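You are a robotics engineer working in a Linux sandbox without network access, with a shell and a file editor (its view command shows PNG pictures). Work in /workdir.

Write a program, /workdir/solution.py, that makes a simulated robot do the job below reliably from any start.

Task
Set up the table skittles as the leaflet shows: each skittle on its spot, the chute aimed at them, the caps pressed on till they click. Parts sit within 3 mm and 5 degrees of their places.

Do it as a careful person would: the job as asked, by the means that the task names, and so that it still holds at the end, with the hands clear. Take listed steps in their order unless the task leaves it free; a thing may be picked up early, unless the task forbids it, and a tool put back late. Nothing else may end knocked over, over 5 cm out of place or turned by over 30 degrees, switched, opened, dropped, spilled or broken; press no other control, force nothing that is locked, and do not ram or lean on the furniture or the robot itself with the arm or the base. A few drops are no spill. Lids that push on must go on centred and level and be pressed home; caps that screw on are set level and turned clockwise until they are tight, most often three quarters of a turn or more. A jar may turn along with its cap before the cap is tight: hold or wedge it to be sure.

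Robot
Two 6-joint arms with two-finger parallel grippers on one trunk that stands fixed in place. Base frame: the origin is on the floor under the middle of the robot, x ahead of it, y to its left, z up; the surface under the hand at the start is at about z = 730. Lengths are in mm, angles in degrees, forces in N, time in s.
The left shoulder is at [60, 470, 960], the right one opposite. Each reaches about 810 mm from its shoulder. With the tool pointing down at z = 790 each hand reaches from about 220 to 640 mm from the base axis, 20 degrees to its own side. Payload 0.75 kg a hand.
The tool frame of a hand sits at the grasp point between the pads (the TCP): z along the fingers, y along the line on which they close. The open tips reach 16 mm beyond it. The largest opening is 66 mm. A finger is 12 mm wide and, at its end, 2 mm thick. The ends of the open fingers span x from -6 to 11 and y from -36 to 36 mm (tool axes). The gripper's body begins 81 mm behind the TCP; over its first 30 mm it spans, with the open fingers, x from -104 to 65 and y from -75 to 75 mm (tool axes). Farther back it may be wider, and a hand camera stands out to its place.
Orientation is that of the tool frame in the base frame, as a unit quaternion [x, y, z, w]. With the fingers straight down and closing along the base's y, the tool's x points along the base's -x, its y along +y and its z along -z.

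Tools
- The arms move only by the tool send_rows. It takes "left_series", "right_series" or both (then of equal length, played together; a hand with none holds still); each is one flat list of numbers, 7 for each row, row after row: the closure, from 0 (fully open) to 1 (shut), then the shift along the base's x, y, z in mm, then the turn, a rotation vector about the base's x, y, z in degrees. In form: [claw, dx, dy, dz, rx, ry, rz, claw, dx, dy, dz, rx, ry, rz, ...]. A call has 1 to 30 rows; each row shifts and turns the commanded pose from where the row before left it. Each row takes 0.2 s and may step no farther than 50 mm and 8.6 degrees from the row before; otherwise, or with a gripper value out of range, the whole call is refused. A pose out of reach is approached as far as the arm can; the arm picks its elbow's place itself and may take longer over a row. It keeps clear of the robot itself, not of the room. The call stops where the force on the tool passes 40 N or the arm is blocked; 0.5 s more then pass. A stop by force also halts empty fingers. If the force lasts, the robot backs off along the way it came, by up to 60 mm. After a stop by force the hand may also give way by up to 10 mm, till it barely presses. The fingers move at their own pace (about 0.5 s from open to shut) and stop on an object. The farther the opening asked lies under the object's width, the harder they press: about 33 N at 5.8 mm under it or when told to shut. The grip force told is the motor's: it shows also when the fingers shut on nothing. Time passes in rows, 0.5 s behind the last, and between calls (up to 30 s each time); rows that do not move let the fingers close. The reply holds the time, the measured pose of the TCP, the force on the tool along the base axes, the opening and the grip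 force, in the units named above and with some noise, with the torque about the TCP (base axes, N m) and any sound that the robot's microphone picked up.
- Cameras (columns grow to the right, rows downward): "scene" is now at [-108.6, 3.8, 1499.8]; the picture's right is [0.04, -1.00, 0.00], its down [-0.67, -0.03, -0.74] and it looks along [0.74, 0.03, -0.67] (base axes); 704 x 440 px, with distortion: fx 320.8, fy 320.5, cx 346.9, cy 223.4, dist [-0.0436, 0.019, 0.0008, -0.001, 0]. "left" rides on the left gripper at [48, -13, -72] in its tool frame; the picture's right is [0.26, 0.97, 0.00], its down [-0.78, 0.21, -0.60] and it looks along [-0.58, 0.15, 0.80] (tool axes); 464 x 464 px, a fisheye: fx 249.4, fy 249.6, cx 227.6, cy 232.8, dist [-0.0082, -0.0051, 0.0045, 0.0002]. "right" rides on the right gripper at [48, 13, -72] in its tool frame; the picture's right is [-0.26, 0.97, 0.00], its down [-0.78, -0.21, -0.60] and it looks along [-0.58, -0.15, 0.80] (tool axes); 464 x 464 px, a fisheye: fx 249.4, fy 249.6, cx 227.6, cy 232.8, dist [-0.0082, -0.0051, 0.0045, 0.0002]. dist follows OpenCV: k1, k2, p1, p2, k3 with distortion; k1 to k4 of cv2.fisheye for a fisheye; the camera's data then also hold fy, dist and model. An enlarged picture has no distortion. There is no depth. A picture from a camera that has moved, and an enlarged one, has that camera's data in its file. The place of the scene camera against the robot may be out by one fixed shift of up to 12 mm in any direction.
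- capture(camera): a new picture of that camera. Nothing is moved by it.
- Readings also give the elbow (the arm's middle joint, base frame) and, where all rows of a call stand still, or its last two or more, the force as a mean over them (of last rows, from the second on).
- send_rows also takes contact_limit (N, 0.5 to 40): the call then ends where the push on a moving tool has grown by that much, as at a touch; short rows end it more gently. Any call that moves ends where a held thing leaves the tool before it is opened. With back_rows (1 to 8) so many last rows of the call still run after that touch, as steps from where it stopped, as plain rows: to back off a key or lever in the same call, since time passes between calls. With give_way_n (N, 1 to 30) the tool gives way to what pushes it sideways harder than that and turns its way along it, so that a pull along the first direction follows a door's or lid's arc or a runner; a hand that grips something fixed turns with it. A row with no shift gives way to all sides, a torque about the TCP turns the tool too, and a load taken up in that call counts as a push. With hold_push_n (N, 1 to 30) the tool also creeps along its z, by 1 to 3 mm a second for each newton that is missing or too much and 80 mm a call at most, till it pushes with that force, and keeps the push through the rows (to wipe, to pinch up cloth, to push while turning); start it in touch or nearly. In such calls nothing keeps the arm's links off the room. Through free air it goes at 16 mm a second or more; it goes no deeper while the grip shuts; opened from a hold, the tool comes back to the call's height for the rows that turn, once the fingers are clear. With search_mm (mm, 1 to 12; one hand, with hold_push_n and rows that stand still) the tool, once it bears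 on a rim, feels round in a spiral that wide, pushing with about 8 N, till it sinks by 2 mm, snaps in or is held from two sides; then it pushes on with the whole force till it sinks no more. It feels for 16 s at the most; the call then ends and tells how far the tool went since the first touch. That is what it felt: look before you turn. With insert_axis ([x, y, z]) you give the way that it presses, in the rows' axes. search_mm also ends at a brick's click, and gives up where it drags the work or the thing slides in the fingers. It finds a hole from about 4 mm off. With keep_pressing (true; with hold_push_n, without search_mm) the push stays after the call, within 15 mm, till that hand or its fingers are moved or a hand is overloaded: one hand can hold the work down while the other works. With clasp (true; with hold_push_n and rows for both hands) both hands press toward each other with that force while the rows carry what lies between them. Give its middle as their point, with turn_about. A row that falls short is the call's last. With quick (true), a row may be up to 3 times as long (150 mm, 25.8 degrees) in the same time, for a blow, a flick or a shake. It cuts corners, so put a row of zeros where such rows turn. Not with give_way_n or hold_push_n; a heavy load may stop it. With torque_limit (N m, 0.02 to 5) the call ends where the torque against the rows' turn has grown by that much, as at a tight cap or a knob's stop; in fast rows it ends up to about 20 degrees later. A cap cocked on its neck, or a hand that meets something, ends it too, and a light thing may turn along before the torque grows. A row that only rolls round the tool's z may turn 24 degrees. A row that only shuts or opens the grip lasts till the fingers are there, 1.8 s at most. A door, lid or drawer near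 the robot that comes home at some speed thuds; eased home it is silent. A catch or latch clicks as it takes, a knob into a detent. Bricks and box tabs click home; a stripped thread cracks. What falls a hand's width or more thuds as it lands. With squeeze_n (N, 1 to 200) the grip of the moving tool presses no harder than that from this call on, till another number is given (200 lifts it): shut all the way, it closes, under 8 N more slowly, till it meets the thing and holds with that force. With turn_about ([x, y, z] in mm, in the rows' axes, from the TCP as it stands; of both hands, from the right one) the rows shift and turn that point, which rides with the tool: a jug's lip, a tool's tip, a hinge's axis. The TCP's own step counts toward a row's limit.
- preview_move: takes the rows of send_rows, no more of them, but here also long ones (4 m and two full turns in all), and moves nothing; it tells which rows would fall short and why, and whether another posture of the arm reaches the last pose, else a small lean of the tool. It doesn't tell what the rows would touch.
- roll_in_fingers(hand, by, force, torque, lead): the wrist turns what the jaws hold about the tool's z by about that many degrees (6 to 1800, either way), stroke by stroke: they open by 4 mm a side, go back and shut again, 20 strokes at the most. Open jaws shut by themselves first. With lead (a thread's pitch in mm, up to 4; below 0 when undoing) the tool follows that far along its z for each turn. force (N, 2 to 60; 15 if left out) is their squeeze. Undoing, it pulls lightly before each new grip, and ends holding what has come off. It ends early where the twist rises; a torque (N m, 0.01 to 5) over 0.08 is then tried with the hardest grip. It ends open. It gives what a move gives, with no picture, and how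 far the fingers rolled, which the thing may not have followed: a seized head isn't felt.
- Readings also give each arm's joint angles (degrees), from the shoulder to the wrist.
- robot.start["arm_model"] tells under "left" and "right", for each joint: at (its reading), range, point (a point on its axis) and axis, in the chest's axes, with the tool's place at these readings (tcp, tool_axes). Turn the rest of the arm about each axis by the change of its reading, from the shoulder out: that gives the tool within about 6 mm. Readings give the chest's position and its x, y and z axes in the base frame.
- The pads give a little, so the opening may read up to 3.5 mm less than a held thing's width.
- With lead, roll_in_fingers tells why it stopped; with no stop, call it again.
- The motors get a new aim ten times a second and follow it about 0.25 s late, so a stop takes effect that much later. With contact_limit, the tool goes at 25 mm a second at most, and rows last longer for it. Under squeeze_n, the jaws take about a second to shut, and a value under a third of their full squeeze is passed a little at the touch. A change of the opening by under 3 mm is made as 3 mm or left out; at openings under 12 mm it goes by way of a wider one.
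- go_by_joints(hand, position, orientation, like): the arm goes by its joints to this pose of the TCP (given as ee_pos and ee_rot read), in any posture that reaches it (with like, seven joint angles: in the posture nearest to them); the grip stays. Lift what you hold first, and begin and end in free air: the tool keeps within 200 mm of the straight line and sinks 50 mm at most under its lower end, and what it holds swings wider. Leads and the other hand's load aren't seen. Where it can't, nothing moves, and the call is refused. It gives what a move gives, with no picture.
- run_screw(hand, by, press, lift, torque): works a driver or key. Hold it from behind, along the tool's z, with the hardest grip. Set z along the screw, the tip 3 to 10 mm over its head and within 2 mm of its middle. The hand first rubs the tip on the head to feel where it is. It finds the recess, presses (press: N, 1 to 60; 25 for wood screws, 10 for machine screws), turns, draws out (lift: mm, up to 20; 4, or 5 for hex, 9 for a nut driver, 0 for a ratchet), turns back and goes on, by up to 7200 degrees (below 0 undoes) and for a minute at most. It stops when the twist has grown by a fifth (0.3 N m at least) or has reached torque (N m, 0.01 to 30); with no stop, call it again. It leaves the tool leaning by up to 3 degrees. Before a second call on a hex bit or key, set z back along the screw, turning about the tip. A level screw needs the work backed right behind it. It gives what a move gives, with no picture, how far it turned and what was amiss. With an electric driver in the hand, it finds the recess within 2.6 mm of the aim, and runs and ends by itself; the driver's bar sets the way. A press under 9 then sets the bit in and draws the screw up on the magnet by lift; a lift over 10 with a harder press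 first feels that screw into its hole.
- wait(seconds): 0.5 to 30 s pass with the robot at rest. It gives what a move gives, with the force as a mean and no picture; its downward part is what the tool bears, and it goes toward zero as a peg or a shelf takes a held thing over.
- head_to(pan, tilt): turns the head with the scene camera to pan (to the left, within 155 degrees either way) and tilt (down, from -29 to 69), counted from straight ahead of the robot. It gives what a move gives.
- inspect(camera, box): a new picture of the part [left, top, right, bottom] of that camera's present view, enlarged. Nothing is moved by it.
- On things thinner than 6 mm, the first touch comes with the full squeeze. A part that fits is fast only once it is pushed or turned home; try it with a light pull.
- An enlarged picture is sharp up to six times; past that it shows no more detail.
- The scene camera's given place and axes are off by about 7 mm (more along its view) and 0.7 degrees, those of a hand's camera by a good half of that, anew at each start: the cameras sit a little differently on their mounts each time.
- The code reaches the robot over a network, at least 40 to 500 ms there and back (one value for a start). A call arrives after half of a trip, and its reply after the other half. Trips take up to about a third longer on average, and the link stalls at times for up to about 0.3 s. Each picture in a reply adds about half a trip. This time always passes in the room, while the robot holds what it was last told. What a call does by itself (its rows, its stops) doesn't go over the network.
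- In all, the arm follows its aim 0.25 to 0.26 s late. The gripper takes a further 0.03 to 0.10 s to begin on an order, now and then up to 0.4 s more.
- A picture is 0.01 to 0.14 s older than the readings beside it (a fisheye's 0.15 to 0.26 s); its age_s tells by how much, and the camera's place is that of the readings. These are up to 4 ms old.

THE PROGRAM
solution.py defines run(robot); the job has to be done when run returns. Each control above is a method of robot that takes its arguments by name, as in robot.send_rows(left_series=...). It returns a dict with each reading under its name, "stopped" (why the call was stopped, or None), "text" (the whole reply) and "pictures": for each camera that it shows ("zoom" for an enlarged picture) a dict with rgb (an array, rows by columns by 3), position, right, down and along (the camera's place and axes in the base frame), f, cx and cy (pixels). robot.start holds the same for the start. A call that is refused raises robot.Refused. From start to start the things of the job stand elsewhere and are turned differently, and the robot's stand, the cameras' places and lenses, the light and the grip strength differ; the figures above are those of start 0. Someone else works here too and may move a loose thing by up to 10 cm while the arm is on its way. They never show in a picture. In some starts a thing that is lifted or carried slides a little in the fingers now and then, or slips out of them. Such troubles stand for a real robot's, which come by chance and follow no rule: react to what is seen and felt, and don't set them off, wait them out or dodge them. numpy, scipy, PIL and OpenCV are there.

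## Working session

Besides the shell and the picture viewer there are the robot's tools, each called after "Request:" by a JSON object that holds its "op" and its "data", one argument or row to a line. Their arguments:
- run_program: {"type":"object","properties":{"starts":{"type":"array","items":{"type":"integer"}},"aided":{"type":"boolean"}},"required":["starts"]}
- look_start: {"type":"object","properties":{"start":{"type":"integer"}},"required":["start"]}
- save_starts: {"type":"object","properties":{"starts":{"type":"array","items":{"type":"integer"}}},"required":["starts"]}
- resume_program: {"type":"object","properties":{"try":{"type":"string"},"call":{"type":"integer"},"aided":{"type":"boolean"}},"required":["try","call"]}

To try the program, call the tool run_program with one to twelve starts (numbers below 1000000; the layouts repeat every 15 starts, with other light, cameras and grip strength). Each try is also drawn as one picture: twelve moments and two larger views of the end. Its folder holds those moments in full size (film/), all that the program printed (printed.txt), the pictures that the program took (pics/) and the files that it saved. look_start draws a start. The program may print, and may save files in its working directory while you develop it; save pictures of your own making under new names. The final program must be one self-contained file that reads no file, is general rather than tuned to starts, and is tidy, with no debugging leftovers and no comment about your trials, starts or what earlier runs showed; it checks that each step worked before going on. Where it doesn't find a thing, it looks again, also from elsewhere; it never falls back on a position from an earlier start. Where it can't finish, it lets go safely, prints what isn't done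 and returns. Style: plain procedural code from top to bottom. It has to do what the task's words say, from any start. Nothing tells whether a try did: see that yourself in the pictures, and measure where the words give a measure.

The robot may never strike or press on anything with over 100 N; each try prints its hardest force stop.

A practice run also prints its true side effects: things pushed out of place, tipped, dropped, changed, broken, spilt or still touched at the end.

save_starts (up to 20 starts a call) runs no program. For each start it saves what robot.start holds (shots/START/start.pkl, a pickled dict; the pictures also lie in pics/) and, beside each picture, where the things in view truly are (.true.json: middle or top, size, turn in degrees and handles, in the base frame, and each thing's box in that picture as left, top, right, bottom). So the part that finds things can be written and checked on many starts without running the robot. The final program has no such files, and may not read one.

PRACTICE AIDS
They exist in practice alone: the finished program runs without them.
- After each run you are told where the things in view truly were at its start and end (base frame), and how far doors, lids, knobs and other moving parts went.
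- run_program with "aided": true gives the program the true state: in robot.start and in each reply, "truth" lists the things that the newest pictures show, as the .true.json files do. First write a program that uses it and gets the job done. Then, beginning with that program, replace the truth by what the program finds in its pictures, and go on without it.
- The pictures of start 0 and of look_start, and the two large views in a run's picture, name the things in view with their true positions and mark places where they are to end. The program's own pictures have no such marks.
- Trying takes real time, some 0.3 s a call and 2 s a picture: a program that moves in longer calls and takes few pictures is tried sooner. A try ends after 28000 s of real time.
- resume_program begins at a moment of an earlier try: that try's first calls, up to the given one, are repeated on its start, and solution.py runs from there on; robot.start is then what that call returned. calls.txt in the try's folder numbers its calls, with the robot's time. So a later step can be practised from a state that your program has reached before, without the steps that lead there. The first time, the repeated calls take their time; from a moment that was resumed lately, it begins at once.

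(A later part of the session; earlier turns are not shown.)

```bash
cd /workdir && ls -la . src dev && cat build.sh && wc -l src/* && cat src/p1_math.py src/p2_shapes.py
```

```text
.:
total 124
drwxr-xr-x 10 agent agent  4096 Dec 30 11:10 .
drwxr-xr-x 22 root  root   4096 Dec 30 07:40 ..
drwxr-xr-x  2 agent agent  4096 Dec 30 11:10 __pycache__
-rwxr-xr-x  1 agent agent   222 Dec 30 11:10 build.sh
drwxr-xr-x  2 agent agent  4096 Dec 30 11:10 dev
-rw-r--r--  1 agent agent   556 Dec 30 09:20 mont.py
drwxr-xr-x  2 agent agent  4096 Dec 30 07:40 pics
drwxr-xr-x 25 agent agent  4096 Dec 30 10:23 runs
drwxr-xr-x 17 agent agent  4096 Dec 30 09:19 shots
-rw-r--r--  1 agent agent 72090 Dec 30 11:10 solution.py
drwxr-xr-x  2 agent agent  4096 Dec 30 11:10 src
drwxr-xr-x  3 agent agent  4096 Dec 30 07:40 start0
drwxr-xr-x  2 agent agent  4096 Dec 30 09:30 v

dev:
total 105552
drwxr-xr-x  2 agent agent    4096 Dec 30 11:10 .
drwxr-xr-x 10 agent agent    4096 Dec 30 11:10 ..
-rw-r--r--  1 agent agent     943 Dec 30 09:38 D.pkl
-rw-r--r--  1 agent agent    1215 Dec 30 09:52 D2.pkl
-rw-r--r--  1 agent agent   45283 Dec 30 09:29 cal0.pkl
-rw-r--r--  1 agent agent    1073 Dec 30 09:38 dbg.py
-rw-r--r--  1 agent agent    2157 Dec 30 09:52 dims.py
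-rw-r--r--  1 agent agent    1881 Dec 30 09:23 exp1.py
-rw-r--r--  1 agent agent    2385 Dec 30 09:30 exp2.py
-rw-r--r--  1 agent agent    3673 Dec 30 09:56 exp3.py
-rw-r--r--  1 agent agent    2579 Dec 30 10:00 exp4.py
-rw-r--r--  1 agent agent    3373 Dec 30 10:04 exp5.py
-rw-r--r--  1 agent agent     854 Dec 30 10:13 exp6.py
-rw-r--r--  1 agent agent     772 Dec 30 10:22 exp7.py
-rw-r--r--  1 agent agent    5269 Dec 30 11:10 hooks.py
-rw-r--r--  1 agent agent    1536 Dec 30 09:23 kin0.py
-rw-r--r--  1 agent agent     189 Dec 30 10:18 load.py
-rw-r--r--  1 agent agent     633 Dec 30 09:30 move0.py
-rw-r--r--  1 agent agent     165 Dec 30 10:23 sv.py
-rw-r--r--  1 agent agent     709 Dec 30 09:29 t1.py
-rw-r--r--  1 agent agent    1069 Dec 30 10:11 t10.py
-rw-r--r--  1 agent agent    2190 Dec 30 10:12 t11.py
-rw-r--r--  1 agent agent     842 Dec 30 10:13 t12.py
-rw-r--r--  1 agent agent     924 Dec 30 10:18 t13.py
-rw-r--r--  1 agent agent    1460 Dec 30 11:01 t14.py
-rw-r--r--  1 agent agent     240 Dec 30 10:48 t15.py
-rw-r--r--  1 agent agent     322 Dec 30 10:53 t16.py
-rw-r--r--  1 agent agent    1939 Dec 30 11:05 t17.py
-rw-r--r--  1 agent agent     546 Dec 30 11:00 t18.py
-rw-r--r--  1 agent agent     879 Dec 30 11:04 t19.py
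-rw-r--r--  1 agent agent    1720 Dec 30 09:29 t2.py
-rw-r--r--  1 agent agent    1789 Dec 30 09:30 t3.py
-rw-r--r--  1 agent agent    1360 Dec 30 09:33 t4.py
-rw-r--r--  1 agent agent    1662 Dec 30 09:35 t5.py
-rw-r--r--  1 agent agent     692 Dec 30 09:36 t6.py
-rw-r--r--  1 agent agent    2489 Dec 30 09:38 t7.py
-rw-r--r--  1 agent agent    1789 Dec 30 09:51 t8.py
-rw-r--r--  1 agent agent    1933 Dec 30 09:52 t9.py
-rw-r--r--  1 agent agent    5368 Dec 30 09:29 vis0.py
-rw-r--r--  1 agent agent 7173506 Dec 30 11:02 w0.pkl
-rw-r--r--  1 agent agent 7178810 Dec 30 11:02 w1.pkl
-rw-r--r--  1 agent agent 7184114 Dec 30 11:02 w10.pkl
-rw-r--r--  1 agent agent 7173506 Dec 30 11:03 w11.pkl
-rw-r--r--  1 agent agent 7189418 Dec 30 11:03 w12.pkl
-rw-r--r--  1 agent agent 7194722 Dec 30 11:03 w13.pkl
-rw-r--r--  1 agent agent 7194722 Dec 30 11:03 w14.pkl
-rw-r--r--  1 agent agent 7205330 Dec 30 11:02 w2.pkl
-rw-r--r--  1 agent agent 7189418 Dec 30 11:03 w3.pkl
-rw-r--r--  1 agent agent 7205330 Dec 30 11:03 w4.pkl
-rw-r--r--  1 agent agent 7194722 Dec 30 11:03 w5.pkl
-rw-r--r--  1 agent agent 7189418 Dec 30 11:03 w6.pkl
-rw-r--r--  1 agent agent 7168202 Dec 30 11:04 w7.pkl
-rw-r--r--  1 agent agent 7200026 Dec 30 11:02 w8.pkl
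-rw-r--r--  1 agent agent 7194722 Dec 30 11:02 w9.pkl

src:
total 88
drwxr-xr-x  2 agent agent  4096 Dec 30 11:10 .
drwxr-xr-x 10 agent agent  4096 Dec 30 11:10 ..
-rw-r--r--  1 agent agent  2632 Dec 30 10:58 p1_math.py
-rw-r--r--  1 agent agent 12228 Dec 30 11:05 p2_shapes.py
-rw-r--r--  1 agent agent  9144 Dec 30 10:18 p3_vision.py
-rw-r--r--  1 agent agent  6839 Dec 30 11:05 p4_arm.py
-rw-r--r--  1 agent agent  8342 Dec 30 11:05 p5_find.py
-rw-r--r--  1 agent agent 10576 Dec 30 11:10 p6_plan.py
-rw-r--r--  1 agent agent  7211 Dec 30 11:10 p7_survey.py
-rw-r--r--  1 agent agent  8166 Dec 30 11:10 p8_skills.py
-rw-r--r--  1 agent agent  1683 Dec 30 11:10 p9_main.py
#!/bin/sh
cd /workdir && cat src/p[1-9]_*.py > solution.py && if [ -n "$1" ]; then cat dev/hooks.py >> solution.py; fi; if [ -n "$2" ]; then cat $2 >> solution.py; fi; python -m py_compile solution.py && wc -l solution.py
   97 src/p1_math.py
  259 src/p2_shapes.py
  185 src/p3_vision.py
  146 src/p4_arm.py
  175 src/p5_find.py
  193 src/p6_plan.py
  136 src/p7_survey.py
  178 src/p8_skills.py
   46 src/p9_main.py
 1415 total
"""Sets up the table skittles in the leaflet's order: rails, caps, chute, back board, skittles, balls.

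Every part is found by fitting a model of its edges to the pictures. The hand cameras steer each grip
and each placing; a part that one hand cannot take all the way is set down and taken up again.
Lengths are in mm, angles in radians, poses are 4 x 4 matrices.
"""
import cv2
import numpy as np
from scipy.optimize import least_squares
from scipy.spatial import ConvexHull
from scipy.spatial.transform import Rotation

TABLE = 730.0
DEG = np.pi / 180
UP = np.array([0.0, 0.0, 1.0])
DOWN = np.diag([-1.0, 1.0, -1.0])
SIDE = {'left': 1, 'right': -1}


class Trouble(Exception):
    """A step did not work."""


# ---------------------------------------------------------------- poses

def norm(v):
    return np.linalg.norm(v, axis=-1)


def unit(v):
    return v / np.maximum(norm(v), 1e-9)[..., None]


def rot(axis, angle):
    """Rotation matrices about the x, y or z axis (0, 1, 2)."""
    angle = np.asarray(angle, float)
    i, j = (axis + 1) % 3, (axis + 2) % 3
    R = np.zeros(angle.shape + (3, 3))
    R[..., axis, axis] = 1
    R[..., i, i] = R[..., j, j] = np.cos(angle)
    R[..., j, i] = np.sin(angle)
    R[..., i, j] = -np.sin(angle)
    return R


def frame(p=(0, 0, 0), R=np.eye(3)):
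    p = np.asarray(p, float)
    T = np.zeros(np.broadcast_shapes(p.shape[:-1], R.shape[:-2]) + (4, 4))
    T[..., :3, :3], T[..., :3, 3], T[..., 3, 3] = R, p, 1
    return T


def inv(T):
    R = np.swapaxes(T[..., :3, :3], -1, -2)
    return frame(-(R @ T[..., :3, 3:])[..., 0], R)


def put(T, points):
    return np.asarray(points, float) @ np.swapaxes(T[..., :3, :3], -1, -2) + (
        T[..., None, :3, 3] if T.ndim > 2 else T[:3, 3])


def twist(d):
    """The pose of a shift and a rotation vector."""
    return frame(d[:3], Rotation.from_rotvec(d[3:]).as_matrix())


def untwist(T):
    return np.r_[T[:3, 3], Rotation.from_matrix(T[:3, :3]).as_rotvec()]


def shifted(T, d):
    return frame(d) @ T


def heading(T):
    return np.arctan2(T[1, 0], T[0, 0])


def lean(T):
    return np.arccos(np.clip(T[..., 2, 2], -1, 1))


def between(A, B, s):
    d = untwist(inv(A) @ B)
    return A @ twist(d * s)


def spread(sigmas, at=np.eye(4)):
    """Covariance of a twist whose independent parts (mm and degrees) act in the frame `at`."""
    R, p = at[:3, :3], at[:3, 3]
    A = np.block([[R, np.cross(p, R.T).T], [np.zeros((3, 3)), R]])
    return (A * (np.asarray(sigmas) * [1, 1, 1, DEG, DEG, DEG]) ** 2) @ A.T


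def lattice(*axes):
    return np.stack(np.meshgrid(*axes, indexing='ij'), -1).reshape(-1, len(axes))
# ---------------------------------------------------------------- shapes

# Bounds of log(red / green), log(blue / green) and brightness.
COLOURS = {
    'any': (-9, 9, -9, 9, -99, 999),
    'table': (-0.6, 0.03, 0.0, 0.7, -99, 999),
    'wood': (0.08, 0.62, -0.85, -0.2, 25, 999),
    'pale': (0.02, 0.42, -0.68, -0.1, 30, 999),
    'brown': (0.3, 1.0, -0.8, -0.03, 12, 999),
    'red': (0.62, 9, -0.55, 0.45, 20, 999),
    'green': (-9, -0.25, -0.9, -0.03, 15, 999),
    'white': (-0.12, 0.18, -0.3, 0.1, 55, 999),
    'brass': (-0.1, 0.75, -9, -0.3, 10, 999),
    'ink': (0.08, 0.9, -0.85, -0.1, 10, 170),
    'robot': (-0.15, 0.15, -0.15, 0.3, -99, 75),
    'finger': (-0.2, 0.4, -0.55, 0.3, -99, 120),
}
COLOUR = {name: i for i, name in enumerate(COLOURS)}
BOUNDS = np.array(list(COLOURS.values()), np.float32)


def new_shape(colour):
    """Convex solids with their corners, and edge samples.

    A sample is a point, its tangent, its outward direction, the normals of the two faces that meet there,
    the colours inside and outside, and whether it also shows when both faces are seen.
    """
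    return {'colour': COLOUR[colour], 'solids': [], 'corners': [], 'edges': np.zeros((0, 18)), 'cones': []}


def add_edges(shape, P, tangent, out, n1, n2, inside, outside='any', crease=False):
    columns = [np.broadcast_to(c, P.shape) for c in (P, tangent, out, n1, n2)]
    marks = np.tile([COLOUR[inside], COLOUR[outside], crease], (len(P), 1))
    shape['edges'] = np.vstack([shape['edges'], np.hstack(columns + [marks])])


def along(a, b, step):
    n = max(2, round(norm(b - a) / step))
    return a + (np.arange(n)[:, None] + 0.5) / n * (b - a)


def ring(n):
    angle = (np.arange(n) + 0.5) * 2 * np.pi / n
    return np.c_[np.cos(angle), np.sin(angle), np.zeros(n)]


def box(x0, x1, y0, y1, z0, z1):
    return np.array([(x, y, z) for x in (x0, x1) for y in (y0, y1) for z in (z0, z1)], float)


def add_solid(shape, corners):
    planes = ConvexHull(corners).equations
    shape['solids'].append(planes[np.unique(planes.round(4) + 0.0, axis=0, return_index=True)[1]])
    shape['corners'].append(corners)


def add_block(shape, corners, colour, step, crease=True):
    add_solid(shape, corners)
    hull = ConvexHull(corners)
    for i, others in enumerate(hull.neighbors):
        for j in others[others > i]:
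            n1, n2 = hull.equations[i, :3], hull.equations[j, :3]
            if n1 @ n2 < 0.95:
                a, b = corners[np.intersect1d(hull.simplices[i], hull.simplices[j])]
                add_edges(shape, along(a, b, step), unit(b - a), unit(n1 + n2), n1, n2, colour, crease=crease)


def add_turned(shape, foot, profile, colour, step, splits=(), count=20):
    """A body of revolution from (radius, height) pairs; it is convex between the splits."""
    profile = np.array(profile, float)
    closed = np.vstack([(0, profile[0, 1]), profile, (0, profile[-1, 1])])
    normals = unit(np.diff(closed, axis=0)[:, ::-1] * [1, -1])
    radial = ring(count)
    for i, (r, z) in enumerate(profile):
        if i not in splits:
            n1, n2 = [radial * n[0] + UP * n[1] for n in normals[i:i + 2]]
            add_edges(shape, foot + r * radial + z * UP, np.cross(UP, radial), unit(n1 + n2), n1, n2, colour)
    for i in range(len(profile) - 1):
        if norm(profile[i + 1] - profile[i]) > 0.9 * step:
            for r, z in along(profile[i], profile[i + 1], step):
                shape['cones'].append((*foot, r, z, *normals[i + 1], COLOUR[colour]))
    ends = [0, *splits, len(profile) - 1]
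    for a, b in zip(ends, ends[1:]):
        add_solid(shape, np.vstack([foot + r * ring(10) + z * UP for r, z in profile[a:b + 1]]))


def add_disc(shape, middle, radius, inside, outside, count=12):
    radial = ring(count)
    add_edges(shape, middle + radius * radial, np.cross(UP, radial), radial, UP, UP, inside, outside, True)


def add_line(shape, a, b, out, inside, outside):
    a, b = np.array(a, float), np.array(b, float)
    add_edges(shape, along(a, b, 7), unit(b - a), out, UP, UP, inside, outside, True)


def finish(shape):
    """Drops the samples that lie on seams between solids, and notes the shape's extent."""
    edges = shape['edges']
    keep = np.ones(len(edges), bool)
    for planes in shape['solids']:
        for normal in (edges[:, 9:12], edges[:, 12:15]):
            keep &= ((edges[:, :3] + 0.3 * normal) @ planes[:, :3].T + planes[:, 3]).max(1) > 0.05
    points = np.vstack(shape['corners'])
    shape['edges'], shape['cones'] = edges[keep], np.array(shape['cones']).reshape(-1, 8)
    shape['low'], shape['high'] = points.min(0), points.max(0)
    shape['middle'] = (shape['low'] + shape['high']) / 2
    shape['radius'] = norm(points - shape['middle']).max()
    return shape


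DECK = TABLE + 18
SPOTS = [np.array([115.6 + (i + j) * 28.3, (i - j) * 28.3, 0]) for i in (0, 1, -1) for j in (0, 1, -1)]
RAIL_PINS = [np.array([x, y, 0]) for y in (84.0, -84.0) for x in (20.5, 200.5)]
BACK_PINS = [np.array([205.6, y, 0]) for y in (50.0, -50.0)]
CHUTE_PIN = np.array([-165.3, 0, 0])
CHUTE_HOLE = np.array([-54.7, 0, 0])
RINGS = [np.array([-70.3, y, 0]) for y in (62.0, -62.0)]


def add_diamond(shape, middle):
    for spot in SPOTS:
        add_disc(shape, spot - SPOTS[0] + middle, 9.15, 'red' if spot is SPOTS[0] else 'white', 'green')
    for a in (-1, 1):
        for b in (-1, 1):
            add_line(shape, middle + (72 * a, 0, 0), middle + (0, 72 * b, 0), unit(np.array([a, b, 0])), 'green', 'wood')


def diamond_shape():
    shape = new_shape('red')
    add_diamond(shape, np.zeros(3))
    add_solid(shape, box(-50, 50, -50, 50, -0.1, 0))
    return finish(shape)


def board_shape():
    shape = new_shape('wood')
    add_block(shape, box(-219.6, 219.6, -94.3, 94.3, -15, 0), 'wood', 7, False)
    add_diamond(shape, SPOTS[0])
    for a in (-1, 1):
        add_line(shape, (-14.4 + 1.2 * a, -84, 0), (-14.4 + 1.2 * a, 84, 0), np.array([a, 0, 0]), 'ink', 'wood')
    for middle in RINGS:
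        add_turned(shape, middle, [(12, 0), (12, 4.5)], 'brass', 9)
    for pins, top in ((RAIL_PINS, 39.8), ([*BACK_PINS, CHUTE_PIN], 29.5)):
        for pin in pins:
            add_turned(shape, pin, [(3.8, 0), (3.8, top - 1.5), (2.3, top)], 'brass', 5, count=10)
    return finish(shape)


def bar_shape(half, height, hole, colour):
    shape = new_shape(colour)
    add_block(shape, box(-half, half, -9, 9, 0, height), colour, 5)
    for x in (-hole, hole):
        add_disc(shape, np.array([x, 0, height]), 4.75, 'any', colour)
    return finish(shape)


def chute_shape():
    shape = new_shape('red')
    side = [(-70.5, 0), (-70.5, 55.8), (-39.2, 55.8), (70.5, 1.3), (70.5, 0)]
    add_block(shape, np.array([(x, y, z) for x, z in side for y in (-19, 19)]), 'red', 5)
    lip = [(-39.2, 55.8), (-38.8, 63.3), (70.5, 9.1), (70.5, 1.3)]
    for a in (-1, 1):
        add_block(shape, np.array([(x, a * y, z) for x, z in lip for y in (13.3, 19)]), 'red', 5)
    add_disc(shape, CHUTE_HOLE + 55.8 * UP, 4.75, 'any', 'red')
    return finish(shape)


def round_shape(profile, colour, step, splits=()):
    shape = new_shape(colour)
    add_turned(shape, np.zeros(3), profile, colour, step, splits, 24)
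    return finish(shape)


def fingers_shape(opening):
    shape = new_shape('finger')
    end = np.vstack([box(-1.2, 8.7, -0.1, 1.6, 16, 16)[::2], box(-21.3, 19.8, 5.5, 25.2, -39, -39)[::2]])
    for a in (-1, 1):
        add_block(shape, (end + [0, opening / 2, 0]) * [1, a, 1], 'finger', 1.5, False)
        add_solid(shape, (box(-27, 27, 5, 27, -81, -39) + [0, opening / 2, 0]) * [1, a, 1])
    shape['edges'] = shape['edges'][shape['edges'][:, 2] > -25]
    return finish(shape)


def hand_points(opening):
    """Points on the gripper's skin, in the tool frame."""
    points = []
    for s in np.r_[0:0.5:0.06, 0.5:1.01:0.125]:
        xs = np.linspace(-1.2 - 20 * s, 8.7 + 11 * s, 3 + int(4 * s))
        ys = opening / 2 + np.array([5.5 * s, 1.6 + 23.6 * s])
        points.append(lattice(xs, np.r_[ys, -ys], [16 - 55 * s]))
    for *ends, step in ((-27, 27, opening / 2 + 5, opening / 2 + 27, -81, -45, 10), (-32, 26, 0, 75, -100, -81, 9.5),
                        (-104, -60, 0, 23, -128, -86, 9), (-60, -32, 0, 14, -130, -100, 14), (38, 66, 0, 27, -88, -62, 9),
                        (-38, 45, 0, 32, -160, -100, 16), (-45, 45, 0, 45, -245, -160, 23)):
        low, high = np.array(ends[::2]), np.array(ends[1::2])
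        block = lattice(*[np.linspace(a, b, 2 + int((b - a) / step)) for a, b in zip(low, high)])
        block = block[(block[:, 0] == low[0]) | (block[:, 0] == high[0]) | (block[:, 1] == high[1]) | (block[:, 2] == high[2])]
        points += [block, block[block[:, 1] > 0] * [1, -1, 1]]
    return np.vstack(points)


def grips(points, depth, flips=(0,), rolls=(0,)):
    """Tool poses in a part's frame that close along its y on points (x, z), `depth` mm behind the finger tips."""
    pitches = np.array([-50, -45, -41, -37, -32, -25, -17, -8, 0, 8, 17, 25, 32, 37, 41, 45, 50]) * DEG
    return np.array([frame((x, 0, z), rot(2, flip) @ rot(1, pitch) @ DOWN @ rot(2, roll)) @ frame((-PAD, 0, depth - 16))
                     for x, z in points for flip in flips for pitch in pitches for roll in rolls])


def new_kind(shape, count, width, turns, holds, rests, marks, balance=0.0):
    """A kind of part: its symmetries about z, the grips on it, how it can rest, and the points that must meet."""
    poses = []
    for R in [np.eye(3), *rests]:
        middle = R @ shape['middle']
        poses.append(frame((-middle[0], -middle[1], -(np.vstack(shape['corners']) @ R[2]).min()), R))
    opening = width + (16 if turns > 2 else 20)
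    return {'shape': shape, 'count': count, 'width': width, 'opening': opening, 'hand': hand_points(opening),
            'round': turns > 2, 'turns': frame(R=rot(2, np.arange(turns) * 2 * np.pi / turns)), 'grips': holds,
            'rests': poses, 'marks': np.array(marks, float), 'balance': balance}


def skittle_kind(colour, count):
    profile = [(8.35, 0), (11, 21), (10.75, 24.5), (5.3, 50.3), (7.55, 61), (7.4, 66.2), (3.1, 72)]
    holds = np.vstack([grips([(0, 63)], 8), grips([(0, 23)], 5)])
    return new_kind(round_shape(profile, colour, 2.5, (3,)), count, 18, 24, holds, [rot(1, 94.7 * DEG)], [(0, 0, 0)])


def new_slot(step, kind, place, entry=0.0, yaw=0.0):
    """Where a part belongs on the board. It meets its pins `entry` mm above there."""
    return {'step': step, 'kind': kind, 'T': frame(place, rot(2, yaw)), 'entry': entry}


PAD = 3.7
BOARD, DIAMOND = board_shape(), diamond_shape()
ON_SIDE = rot(0, np.pi / 2)
BALL = [(14 * np.sin(a), 14 - 14 * np.cos(a)) for a in np.linspace(0.15, np.pi - 0.15, 15)]
KINDS = {
    'rail': new_kind(bar_shape(106, 30, 90, 'brown'), 2, 18, 2,
                     grips([(x, z) for x in range(-90, 91, 18) for z in (20, 24)], 8), [ON_SIDE],
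                     [(-90, 0, 0), (90, 0, 0)]),
    'back board': new_kind(bar_shape(73, 50, 50, 'green'), 1, 18, 2,
                           grips([(x, 38) for x in range(-60, 61, 15)], 8), [ON_SIDE], [(-50, 0, 0), (50, 0, 0)]),
    'chute': new_kind(chute_shape(), 1, 38, 1,
                      grips([(-56, 42), (-40, 42), (-25, 40), (-8, 33), (10, 25), (28, 17)], 8, (0, np.pi)),
                      [ON_SIDE, ON_SIDE.T, rot(1, -np.pi / 2)], [CHUTE_HOLE, (0, 0, 0)], -22.0),
    'red skittle': skittle_kind('red', 1),
    'pale skittle': skittle_kind('pale', 8),
    'ball': new_kind(round_shape(BALL, 'white', 2.5), 2, 28, 24,
                     grips([(0, 14)], 5, rolls=np.arange(-36, 37, 12) * DEG), [], [(0, 0, 14)]),
    'cap': new_kind(round_shape([(8, 0), (7.9, 14.9), (4.5, 18.5)], 'brass', 1.5), 4, 16, 24,
                    grips([(0, 9.5)], 5), [rot(1, np.pi / 2), rot(1, np.pi)], [(0, 0, 0)]),
}
SLOTS = [
    *[new_slot(2, 'rail', (a + b) / 2, 40) for a, b in (RAIL_PINS[:2], RAIL_PINS[2:])],
    *[new_slot(3, 'cap', pin + 30 * UP, 10) for pin in RAIL_PINS],
    new_slot(4, 'chute', CHUTE_PIN - CHUTE_HOLE, 30),
    new_slot(4, 'back board', np.mean(BACK_PINS, 0), 30, np.pi / 2),
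    *[new_slot(5, 'red skittle' if spot is SPOTS[0] else 'pale skittle', spot) for spot in SPOTS],
    *[new_slot(6, 'ball', middle + 1.6 * UP) for middle in RINGS],
]
```

```bash
cd /workdir && cat src/p3_vision.py src/p4_arm.py
```

```text
# ---------------------------------------------------------------- pictures

def view_of(picture):
    axes = np.array([picture['right'], picture['down'], picture['along']]).T
    view = {key: picture.get(key) for key in ('f', 'cx', 'cy', 'dist', 'model')}
    view['fy'] = picture.get('fy', picture['f'])
    view['T'] = frame(picture['position'], Rotation.from_matrix(axes).as_matrix())
    view['rgb'] = cv2.GaussianBlur(picture['rgb'].astype(np.float32), (0, 0), 0.6)
    return view


def pixels(view, points):
    """Where points given in the camera's frame show in the picture."""
    x, y, z = points[..., 0], points[..., 1], points[..., 2]
    k = view['dist']
    if view['model'] == 'fisheye':
        r = np.hypot(x, y) + 1e-9
        t = np.arctan2(r, z)
        t2 = t * t
        scale = t * (1 + t2 * (k[0] + t2 * (k[1] + t2 * (k[2] + t2 * k[3])))) / r
    else:
        scale = 1 / np.maximum(z, 1e-3)
        if view['model'] == 'radial':
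            r2 = np.minimum((x * x + y * y) * scale ** 2, 4)
            scale = scale * (1 + r2 * (k[0] + r2 * (k[1] + r2 * k[4])))
    return np.stack([x * scale * view['f'] + view['cx'], y * scale * view['fy'] + view['cy']], -1)


def in_view(view, points, margin=5):
    uv = pixels(view, points)
    size = np.array(view['rgb'].shape[1::-1])
    inside = ((uv > margin) & (uv < size - 1 - margin)).all(-1)
    return inside & (norm(uv - size / 2) < 0.56 * size[0]) if view['model'] == 'fisheye' else inside


def sample(image, uv):
    flat = uv.reshape(-1, 2).astype(np.float32)
    grid = np.vstack([flat, np.zeros((1024 - len(flat) % 1024, 2), np.float32)]).reshape(-1, 1024, 2)
    values = cv2.remap(image, grid, None, cv2.INTER_LINEAR)
    return values.reshape((-1,) + image.shape[2:])[:len(flat)].reshape(uv.shape[:-1] + image.shape[2:])


def likeness(rgb, colour):
    """From 0 to 1, how well colours fit a class."""
    logs = np.log(rgb + 6)
    bounds = BOUNDS[np.asarray(colour, int)]
    values = (logs[..., 0] - logs[..., 1], logs[..., 2] - logs[..., 1], rgb.max(-1))
    fit = 1.0
    for i, (value, softness) in enumerate(zip(values, (0.1, 0.1, 16))):
        depth = np.minimum(value - bounds[..., 2 * i], bounds[..., 2 * i + 1] - value)
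        fit = np.minimum(fit, 0.5 + depth / softness)
    return np.maximum(fit, 0)


def blocked(points, bodies, margin):
    """Which sight lines to points pass through bodies, a list of (shape, pose), all in the camera's frame."""
    hit = np.zeros(len(points), bool)
    rays = unit(points)
    for shape, T in bodies:
        middle = put(T, shape['middle'])
        near = np.flatnonzero(~hit & (norm(np.cross(rays, middle)) < shape['radius'] + margin + 1))
        if len(near):
            eye, way = inv(T)[:3, 3], points[near] @ T[:3, :3]
            for planes in shape['solids']:
                rate = way @ planes[:, :3].T + 1e-12
                t = (margin - planes[:, 3] - planes[:, :3] @ eye) / rate
                hit[near] |= np.where(rate < 0, t, 0).max(1) < np.minimum(np.where(rate > 0, t, 1).min(1), 1)
    return hit


def outline(shape, T):
    """The edge samples that a camera sees of a shape at T: point, tangent, outward direction and two colours."""
    eye = inv(T)[:3, 3]
    edges, cones = shape['edges'], shape['cones']
    to_eye = unit(eye - edges[:, :3])
    first, second = (edges[:, 9:12] * to_eye).sum(1), (edges[:, 12:15] * to_eye).sum(1)
    shows = (np.maximum(first, second) > 0.03) & ((np.minimum(first, second) < 0.02) | (edges[:, 17] > 0))
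    parts = [edges[shows][:, [*range(9), 15, 16]]]
    d = eye - cones[:, :3]
    r, z, outward, upward = cones[:, 3:7].T
    cosine = (r - upward * (d[:, 2] - z) / np.maximum(outward, 1e-6)) / (norm(d[:, :2]) + 1e-9)
    for sign in (-1, 1):
        angle = np.arctan2(d[:, 1], d[:, 0]) + sign * np.arccos(np.clip(cosine, -1, 1))
        radial = np.c_[np.cos(angle), np.sin(angle), 0 * angle]
        P = cones[:, :3] + radial * r[:, None] + UP * z[:, None]
        tangent = UP * outward[:, None] - radial * upward[:, None]
        normal = radial * outward[:, None] + UP * upward[:, None]
        parts.append(np.c_[P, tangent, normal, cones[:, 7], 0 * r][abs(cosine) < 0.98])
    E = np.vstack(parts)
    lifted = put(T, E[:, :3] + 0.2 * E[:, 6:9]) * 0.997
    return E[~blocked(lifted, [(shape, T)], 0)]


def across(E, T):
    """For edge samples, the points in the camera's frame and the outward directions across the sight lines."""
    P = put(T, E[:, :3])
    normal = unit(np.cross(P, E[:, 3:6] @ T[:3, :3].T))
    return P, normal * np.where((normal * (E[:, 6:9] @ T[:3, :3].T)).sum(1) < 0, -1, 1)[:, None]


def contrast(a, b):
    return norm(a - b) / (a.max(-1) + b.max(-1) + 30)


def edge_steps(view, E, P, normal, span):
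    """The three likeliest colour steps across each edge sample: offsets (pixels) and weights."""
    ray = unit(P)
    s = np.arange(-span - 4, span + 5)
    sideways = np.cross(normal, ray)[:, None, None] * np.array([-1.2, 0, 1.2])[:, None, None]
    lines = ray[:, None, None] + (normal[:, None, None] * s[:, None] + sideways) / view['f']
    rgb = sample(view['rgb'], pixels(view, lines)).mean(1)
    slope = norm(rgb[:, 2:] - rgb[:, :-2])[:, 2:-2]
    before, at, after = slope[:, :-2], slope[:, 1:-1], slope[:, 2:]
    inside, outside = rgb[:, 2:-6], rgb[:, 6:-2]
    strength = np.clip(at / (inside.max(-1) + outside.max(-1) + 30) * 12 - 0.25, 0, 1)
    weight = (at >= before) * (at > after) * strength * in_view(view, lines[:, 1, 4:-4], 3)
    weight = weight * likeness(inside, E[:, 9:10]) * likeness(outside, E[:, 10:11])
    offset = s[4:-4] + np.clip((after - before) / (2 * (2 * at - before - after) + 1e-6), -0.5, 0.5)
    best = np.argsort(-weight * np.exp(-0.5 * (offset / span) ** 2), 1)[:, :3]
    return np.take_along_axis(offset, best, 1), np.take_along_axis(weight, best, 1)


def track(view, shape, T0, prior, others, reach):
    """Fits a shape to a view, in the camera's frame, from the pose T0 with the covariance `prior`.

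    Edges are sought up to `reach` mm away. Gives the pose, the part of the outline that is in sight, the share
    of that which was found, and what the picture tells of the pose as an information matrix.
    """
    T, firmness = T0.copy(), np.linalg.inv(prior)
    widest = max(reach * view['f'] / norm(put(T, shape['middle'])), 3)
    for span in [*np.geomspace(widest, 3, 2 + int(np.log2(widest / 3))).round(), 3]:
        E = outline(shape, T)
        P, normal = across(E, T)
        seen = in_view(view, P) & ~blocked(P - 2.5 * unit(P), others, 0.7)
        if seen.sum() < 6:
            return {'T': T0, 'sight': 0.0, 'share': 0.0, 'count': 0.0, 'info': np.zeros((6, 6))}
        X, normal = E[seen, :3], normal[seen]
        offset, weight = edge_steps(view, E[seen], P[seen], normal, int(span))
        for sigma in span * np.array([0.6, 0.4, 0.28]):
            P = put(T, X)
            gain = view['f'] / norm(P)
            error = offset - ((normal * P).sum(1) * gain)[:, None]
            belief = weight * np.exp(-0.5 * (error / sigma) ** 2)
            total = belief.sum(1)
            residual, trust = (belief * error).sum(1) / (total + 1e-9), total / (total + 0.15)
            n = normal @ T[:3, :3]
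            J = np.c_[n, np.cross(X, n)] * gain[:, None]
            weighted = J.T * (trust / sigma ** 2)
            info = weighted @ J
            T = T @ twist(np.linalg.solve(info + firmness, weighted @ residual - firmness @ untwist(inv(T0) @ T)))
    count = np.minimum(trust / 0.7, 1).sum()
    return {'T': T, 'sight': seen.mean(), 'share': count / len(X), 'count': count, 'info': info}


def fit(view, shape, T, sigmas, others, reach, pivot=None):
    """Like track, with all poses in the base frame. The sigmas act in its axes, about the shape's middle."""
    to_camera = inv(view['T'])
    about = inv(T) @ frame(put(T, shape['middle']) if pivot is None else pivot)
    others = [(other, to_camera @ pose) for other, pose in others]
    found = track(view, shape, to_camera @ T, spread(sigmas, about), others, reach)
    return {**found, 'T': view['T'] @ found['T']}


def sweep(view, shape, poses, width, taken=None):
    """A quick score from 0 to 1 for many like poses: do the colours change across the outline, `width` mm each way?"""
    poses = inv(view['T']) @ poses
    T = poses[len(poses) // 2]
    E = outline(shape, T)
    E = E[::1 + len(E) // 90]
    out = width * across(E, T)[1] @ T[:3, :3]
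    inner, outer = (pixels(view, put(poses, E[:, :3] + a * out)) for a in (-1, 1))
    a, b = sample(view['rgb'], inner), sample(view['rgb'], outer)
    score = likeness(a, E[:, 9]) * likeness(b, E[:, 10]) * np.minimum(6 * contrast(a, b), 1)
    if taken is not None:
        score = np.where(sample(taken, inner) > 0, 0.25, score)
    return score.mean(1)


def silhouettes(view, bodies):
    mask = np.zeros(view['rgb'].shape[:2], np.uint8)
    for shape, T in bodies:
        for corners in shape['corners']:
            uv = np.clip(pixels(view, put(inv(view['T']) @ T, corners)), -3000, 3000)
            cv2.fillConvexPoly(mask, cv2.convexHull(uv.round().astype(np.int32)), 1)
    return mask


# ---------------------------------------------------------------- the arm

UPPER_ARM, FOREARM, HAND = np.array([60.0, 0, 300]), 300.0, 199.7
FLANGE = rot(1, np.pi / 2)
LIMITS = np.array([(-170, -100, 25, -170, 15, -171), (170, 69, 170, 170, 122, 171)]) * DEG
SLACK = np.array([0.08, 1.05, 0.3, 0.05, 0.1, 0.05]) * DEG  # the lead that overcomes each joint's friction
SAG = np.array([0, 1.1, 0.3, 0, 0, 0]) * DEG
STIFFNESS = np.array([300, 300, 400, 180, 180, 180]) * 1000.0  # N mm per radian
PARKING = {hand: frame((300, 480 * side, 1050), DOWN) for hand, side in SIDE.items()}


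def shoulder(hand):
    return np.array([60.0, 470.0 * SIDE[hand], 960.0])


def forward(hand, q):
    """The tool's pose, as the robot reads it, at the joint angles q."""
    R = rot(2, q[..., 0]) @ rot(1, q[..., 1])
    p = shoulder(hand) + R @ UPPER_ARM
    R = R @ rot(1, q[..., 2] - np.pi / 2)
    p = p + R[..., 0] * FOREARM
    R = R @ rot(0, q[..., 3]) @ rot(1, q[..., 4]) @ rot(0, q[..., 5])
    return frame(p + R[..., 0] * HAND, R @ FLANGE)


def backward(hand, T):
    """The joint angles for read poses of the tool; the arm is stretched where they are out of reach."""
    wrist = T[..., :3, 3] - T[..., :3, 2] * HAND - shoulder(hand)
    waist, out, upper = np.arctan2(wrist[..., 1], wrist[..., 0]), norm(wrist[..., :2]), norm(UPPER_ARM)
    cosine = (upper ** 2 + norm(wrist) ** 2 - FOREARM ** 2) / (2 * upper * norm(wrist))
    first = np.arctan2(out, wrist[..., 2]) - np.arccos(np.clip(cosine, -1, 1))
    second = np.arctan2(out - upper * np.sin(first), wrist[..., 2] - upper * np.cos(first))
    lift = first - np.arctan2(UPPER_ARM[0], UPPER_ARM[2])
    M = np.swapaxes(rot(2, waist) @ rot(1, second - np.pi / 2), -1, -2) @ T[..., :3, :3] @ FLANGE.T
    return np.stack([waist, lift, second - lift, np.arctan2(M[..., 1, 0], -M[..., 2, 0]),
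                     np.arccos(np.clip(M[..., 0, 0], -1, 1)), np.arctan2(M[..., 0, 1], M[..., 0, 2])], -1)


def tool_pose(arm, q):
    """Where the tool truly is at the joint readings q."""
    return arm['base'] @ forward(arm['hand'], q + arm['offsets']) @ arm['tool']


def joints_for(arm, T):
    return backward(arm['hand'], inv(arm['base']) @ T @ inv(arm['tool'])) - arm['offsets']


def reachable(arm, q):
    return ((q > LIMITS[0]) & (q + np.maximum(arm['offsets'], 0) < LIMITS[1])).all(-1)


def read_pose(reply, hand):
    return frame(reply[hand + '_ee_pos'], Rotation.from_quat(reply[hand + '_ee_rot']).as_matrix())


def take_reading(arm, reply):
    hand = arm['hand']
    arm['q'] = backward(hand, read_pose(reply, hand))
    arm['opening'], arm['force'] = reply[hand + '_opening'], np.array(reply[hand + '_wrist_force'])


def new_arm(start, hand):
    """An arm's state. The true place of its camera comes from where that sees the fingers."""
    view = view_of(start['pictures'][hand])
    given = inv(read_pose(start, hand)) @ view['T']
    fingers, prior = fingers_shape(start[hand + '_opening']), spread((3, 3, 3, 0.4, 0.4, 0.4), given)
    fits = [track(view, fingers, inv(given) @ frame(d), prior, [], 6) for d in (np.zeros(3), *3.5 * np.eye(3), *-3.5 * np.eye(3))]
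    arm = {'hand': hand, 'given': given, 'mount': inv(max(fits, key=lambda found: found['share'])['T']),
           'base': np.eye(4), 'offsets': np.zeros(6), 'tool': np.eye(4), 'claw': 0.0, 'load': None}
    take_reading(arm, start)
    return arm


def anchor(robot, arm):
    """Parks the arm by its joints, after which its aim is known."""
    hand, T = arm['hand'], PARKING[arm['hand']]
    q = backward(hand, T)
    take_reading(arm, robot.go_by_joints(hand=hand, position=T[:3, 3].tolist(), like=np.insert(q / DEG, 2, 0).tolist(),
                                         orientation=Rotation.from_matrix(T[:3, :3]).as_quat().tolist()))
    arm.update(aim=q, goal=arm['q'], way=np.zeros(6), bias=-SAG, anchored=True)


def play(robot, arm, aims):
    """Sends the arm's aim through these joint angles; gives the text of the last reply."""
    poses, rows = forward(arm['hand'], np.array([arm['aim'], *aims])), []
    for A, B in zip(poses, poses[1:]):
        step = np.r_[B[:3, 3] - A[:3, 3], untwist(B @ inv(A))[3:] / DEG]
        parts = int(max(norm(step[:3]) / 49, norm(step[3:]) / 8.4)) + 1
        rows += [[arm['claw'], *(step / parts)]] * parts
    for i in range(0, len(rows), 30):
        reply = robot.send_rows(**{arm['hand'] + '_series': np.ravel(rows[i:i + 30]).tolist()})
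        take_reading(arm, reply)
        if reply['stopped']:
            arm.update(aim=arm['q'] + arm['bias'], goal=arm['q'], way=np.zeros(6), anchored=False)
            raise Trouble(f"the {arm['hand']} arm was stopped: {reply['stopped']}")
    arm['aim'] = aims[-1]
    return reply['text']


def glide(robot, arm, path):
    """Moves through joint angles, with each joint's aim ahead by its slack in the way that it last went."""
    aims = []
    for goal in path:
        change = goal - arm['goal']
        length = norm(forward(arm['hand'], goal)[:3, 3] - forward(arm['hand'], arm['goal'])[:3, 3])
        count = int(max(length / 32, abs(change).sum() / (8 * DEG))) + 1
        for k in range(count):
            arm['way'] = np.clip(arm['way'] + change / count / (0.15 * DEG), -1, 1)
            aims.append(arm['goal'] + change * (k + 1) / count + arm['bias'] + arm['way'] * SLACK)
        arm['goal'] = goal
    return play(robot, arm, aims + aims[-1:])


def column(arm, T, height):
    """Joint angles from T straight up, in growing steps, as far as the arm reaches."""
    rises = np.array([0, 2.5, 6, 11, 18, 28, 42, 60, 80, 105, 130, 160, 190, 220])
    q = joints_for(arm, shifted(T, np.outer([*rises[rises < height - 1], height], UP)))
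    if not reachable(arm, q[0]):
        raise Trouble(f"the {arm['hand']} arm cannot reach there")
    return list(q[np.logical_and.accumulate(reachable(arm, q))])


def lower(robot, arm, T, height, approach=(), learn=0.8):
    """Comes straight down to T from this height, and learns from how far the arm falls short."""
    glide(robot, arm, [*approach, *column(arm, T, height)[::-1]])
    miss = untwist(inv(tool_pose(arm, arm['q'])) @ T) * learn * [1, 1, 1, 0.6, 0.6, 0.6]
    arm['bias'] = arm['bias'] + joints_for(arm, T @ twist(miss)) - arm['goal']


def rise(robot, arm, height):
    glide(robot, arm, column(arm, tool_pose(arm, arm['goal']), height)[1:] or [arm['goal']])


def set_fingers(robot, arm, opening):
    arm['claw'] = 1 - opening / 66
    play(robot, arm, [arm['aim']] * 2)


def look(robot, arm):
    """A view from the hand's camera, and the fingers that stand in it."""
    view = view_of(robot.capture(camera=arm['hand'])['pictures'][arm['hand']])
    arm['q'] = backward(arm['hand'], view['T'] @ inv(arm['given']))
    T = tool_pose(arm, arm['q'])
    return {**view, 'T': T @ arm['mount']}, (fingers_shape(arm['opening']), T)
```

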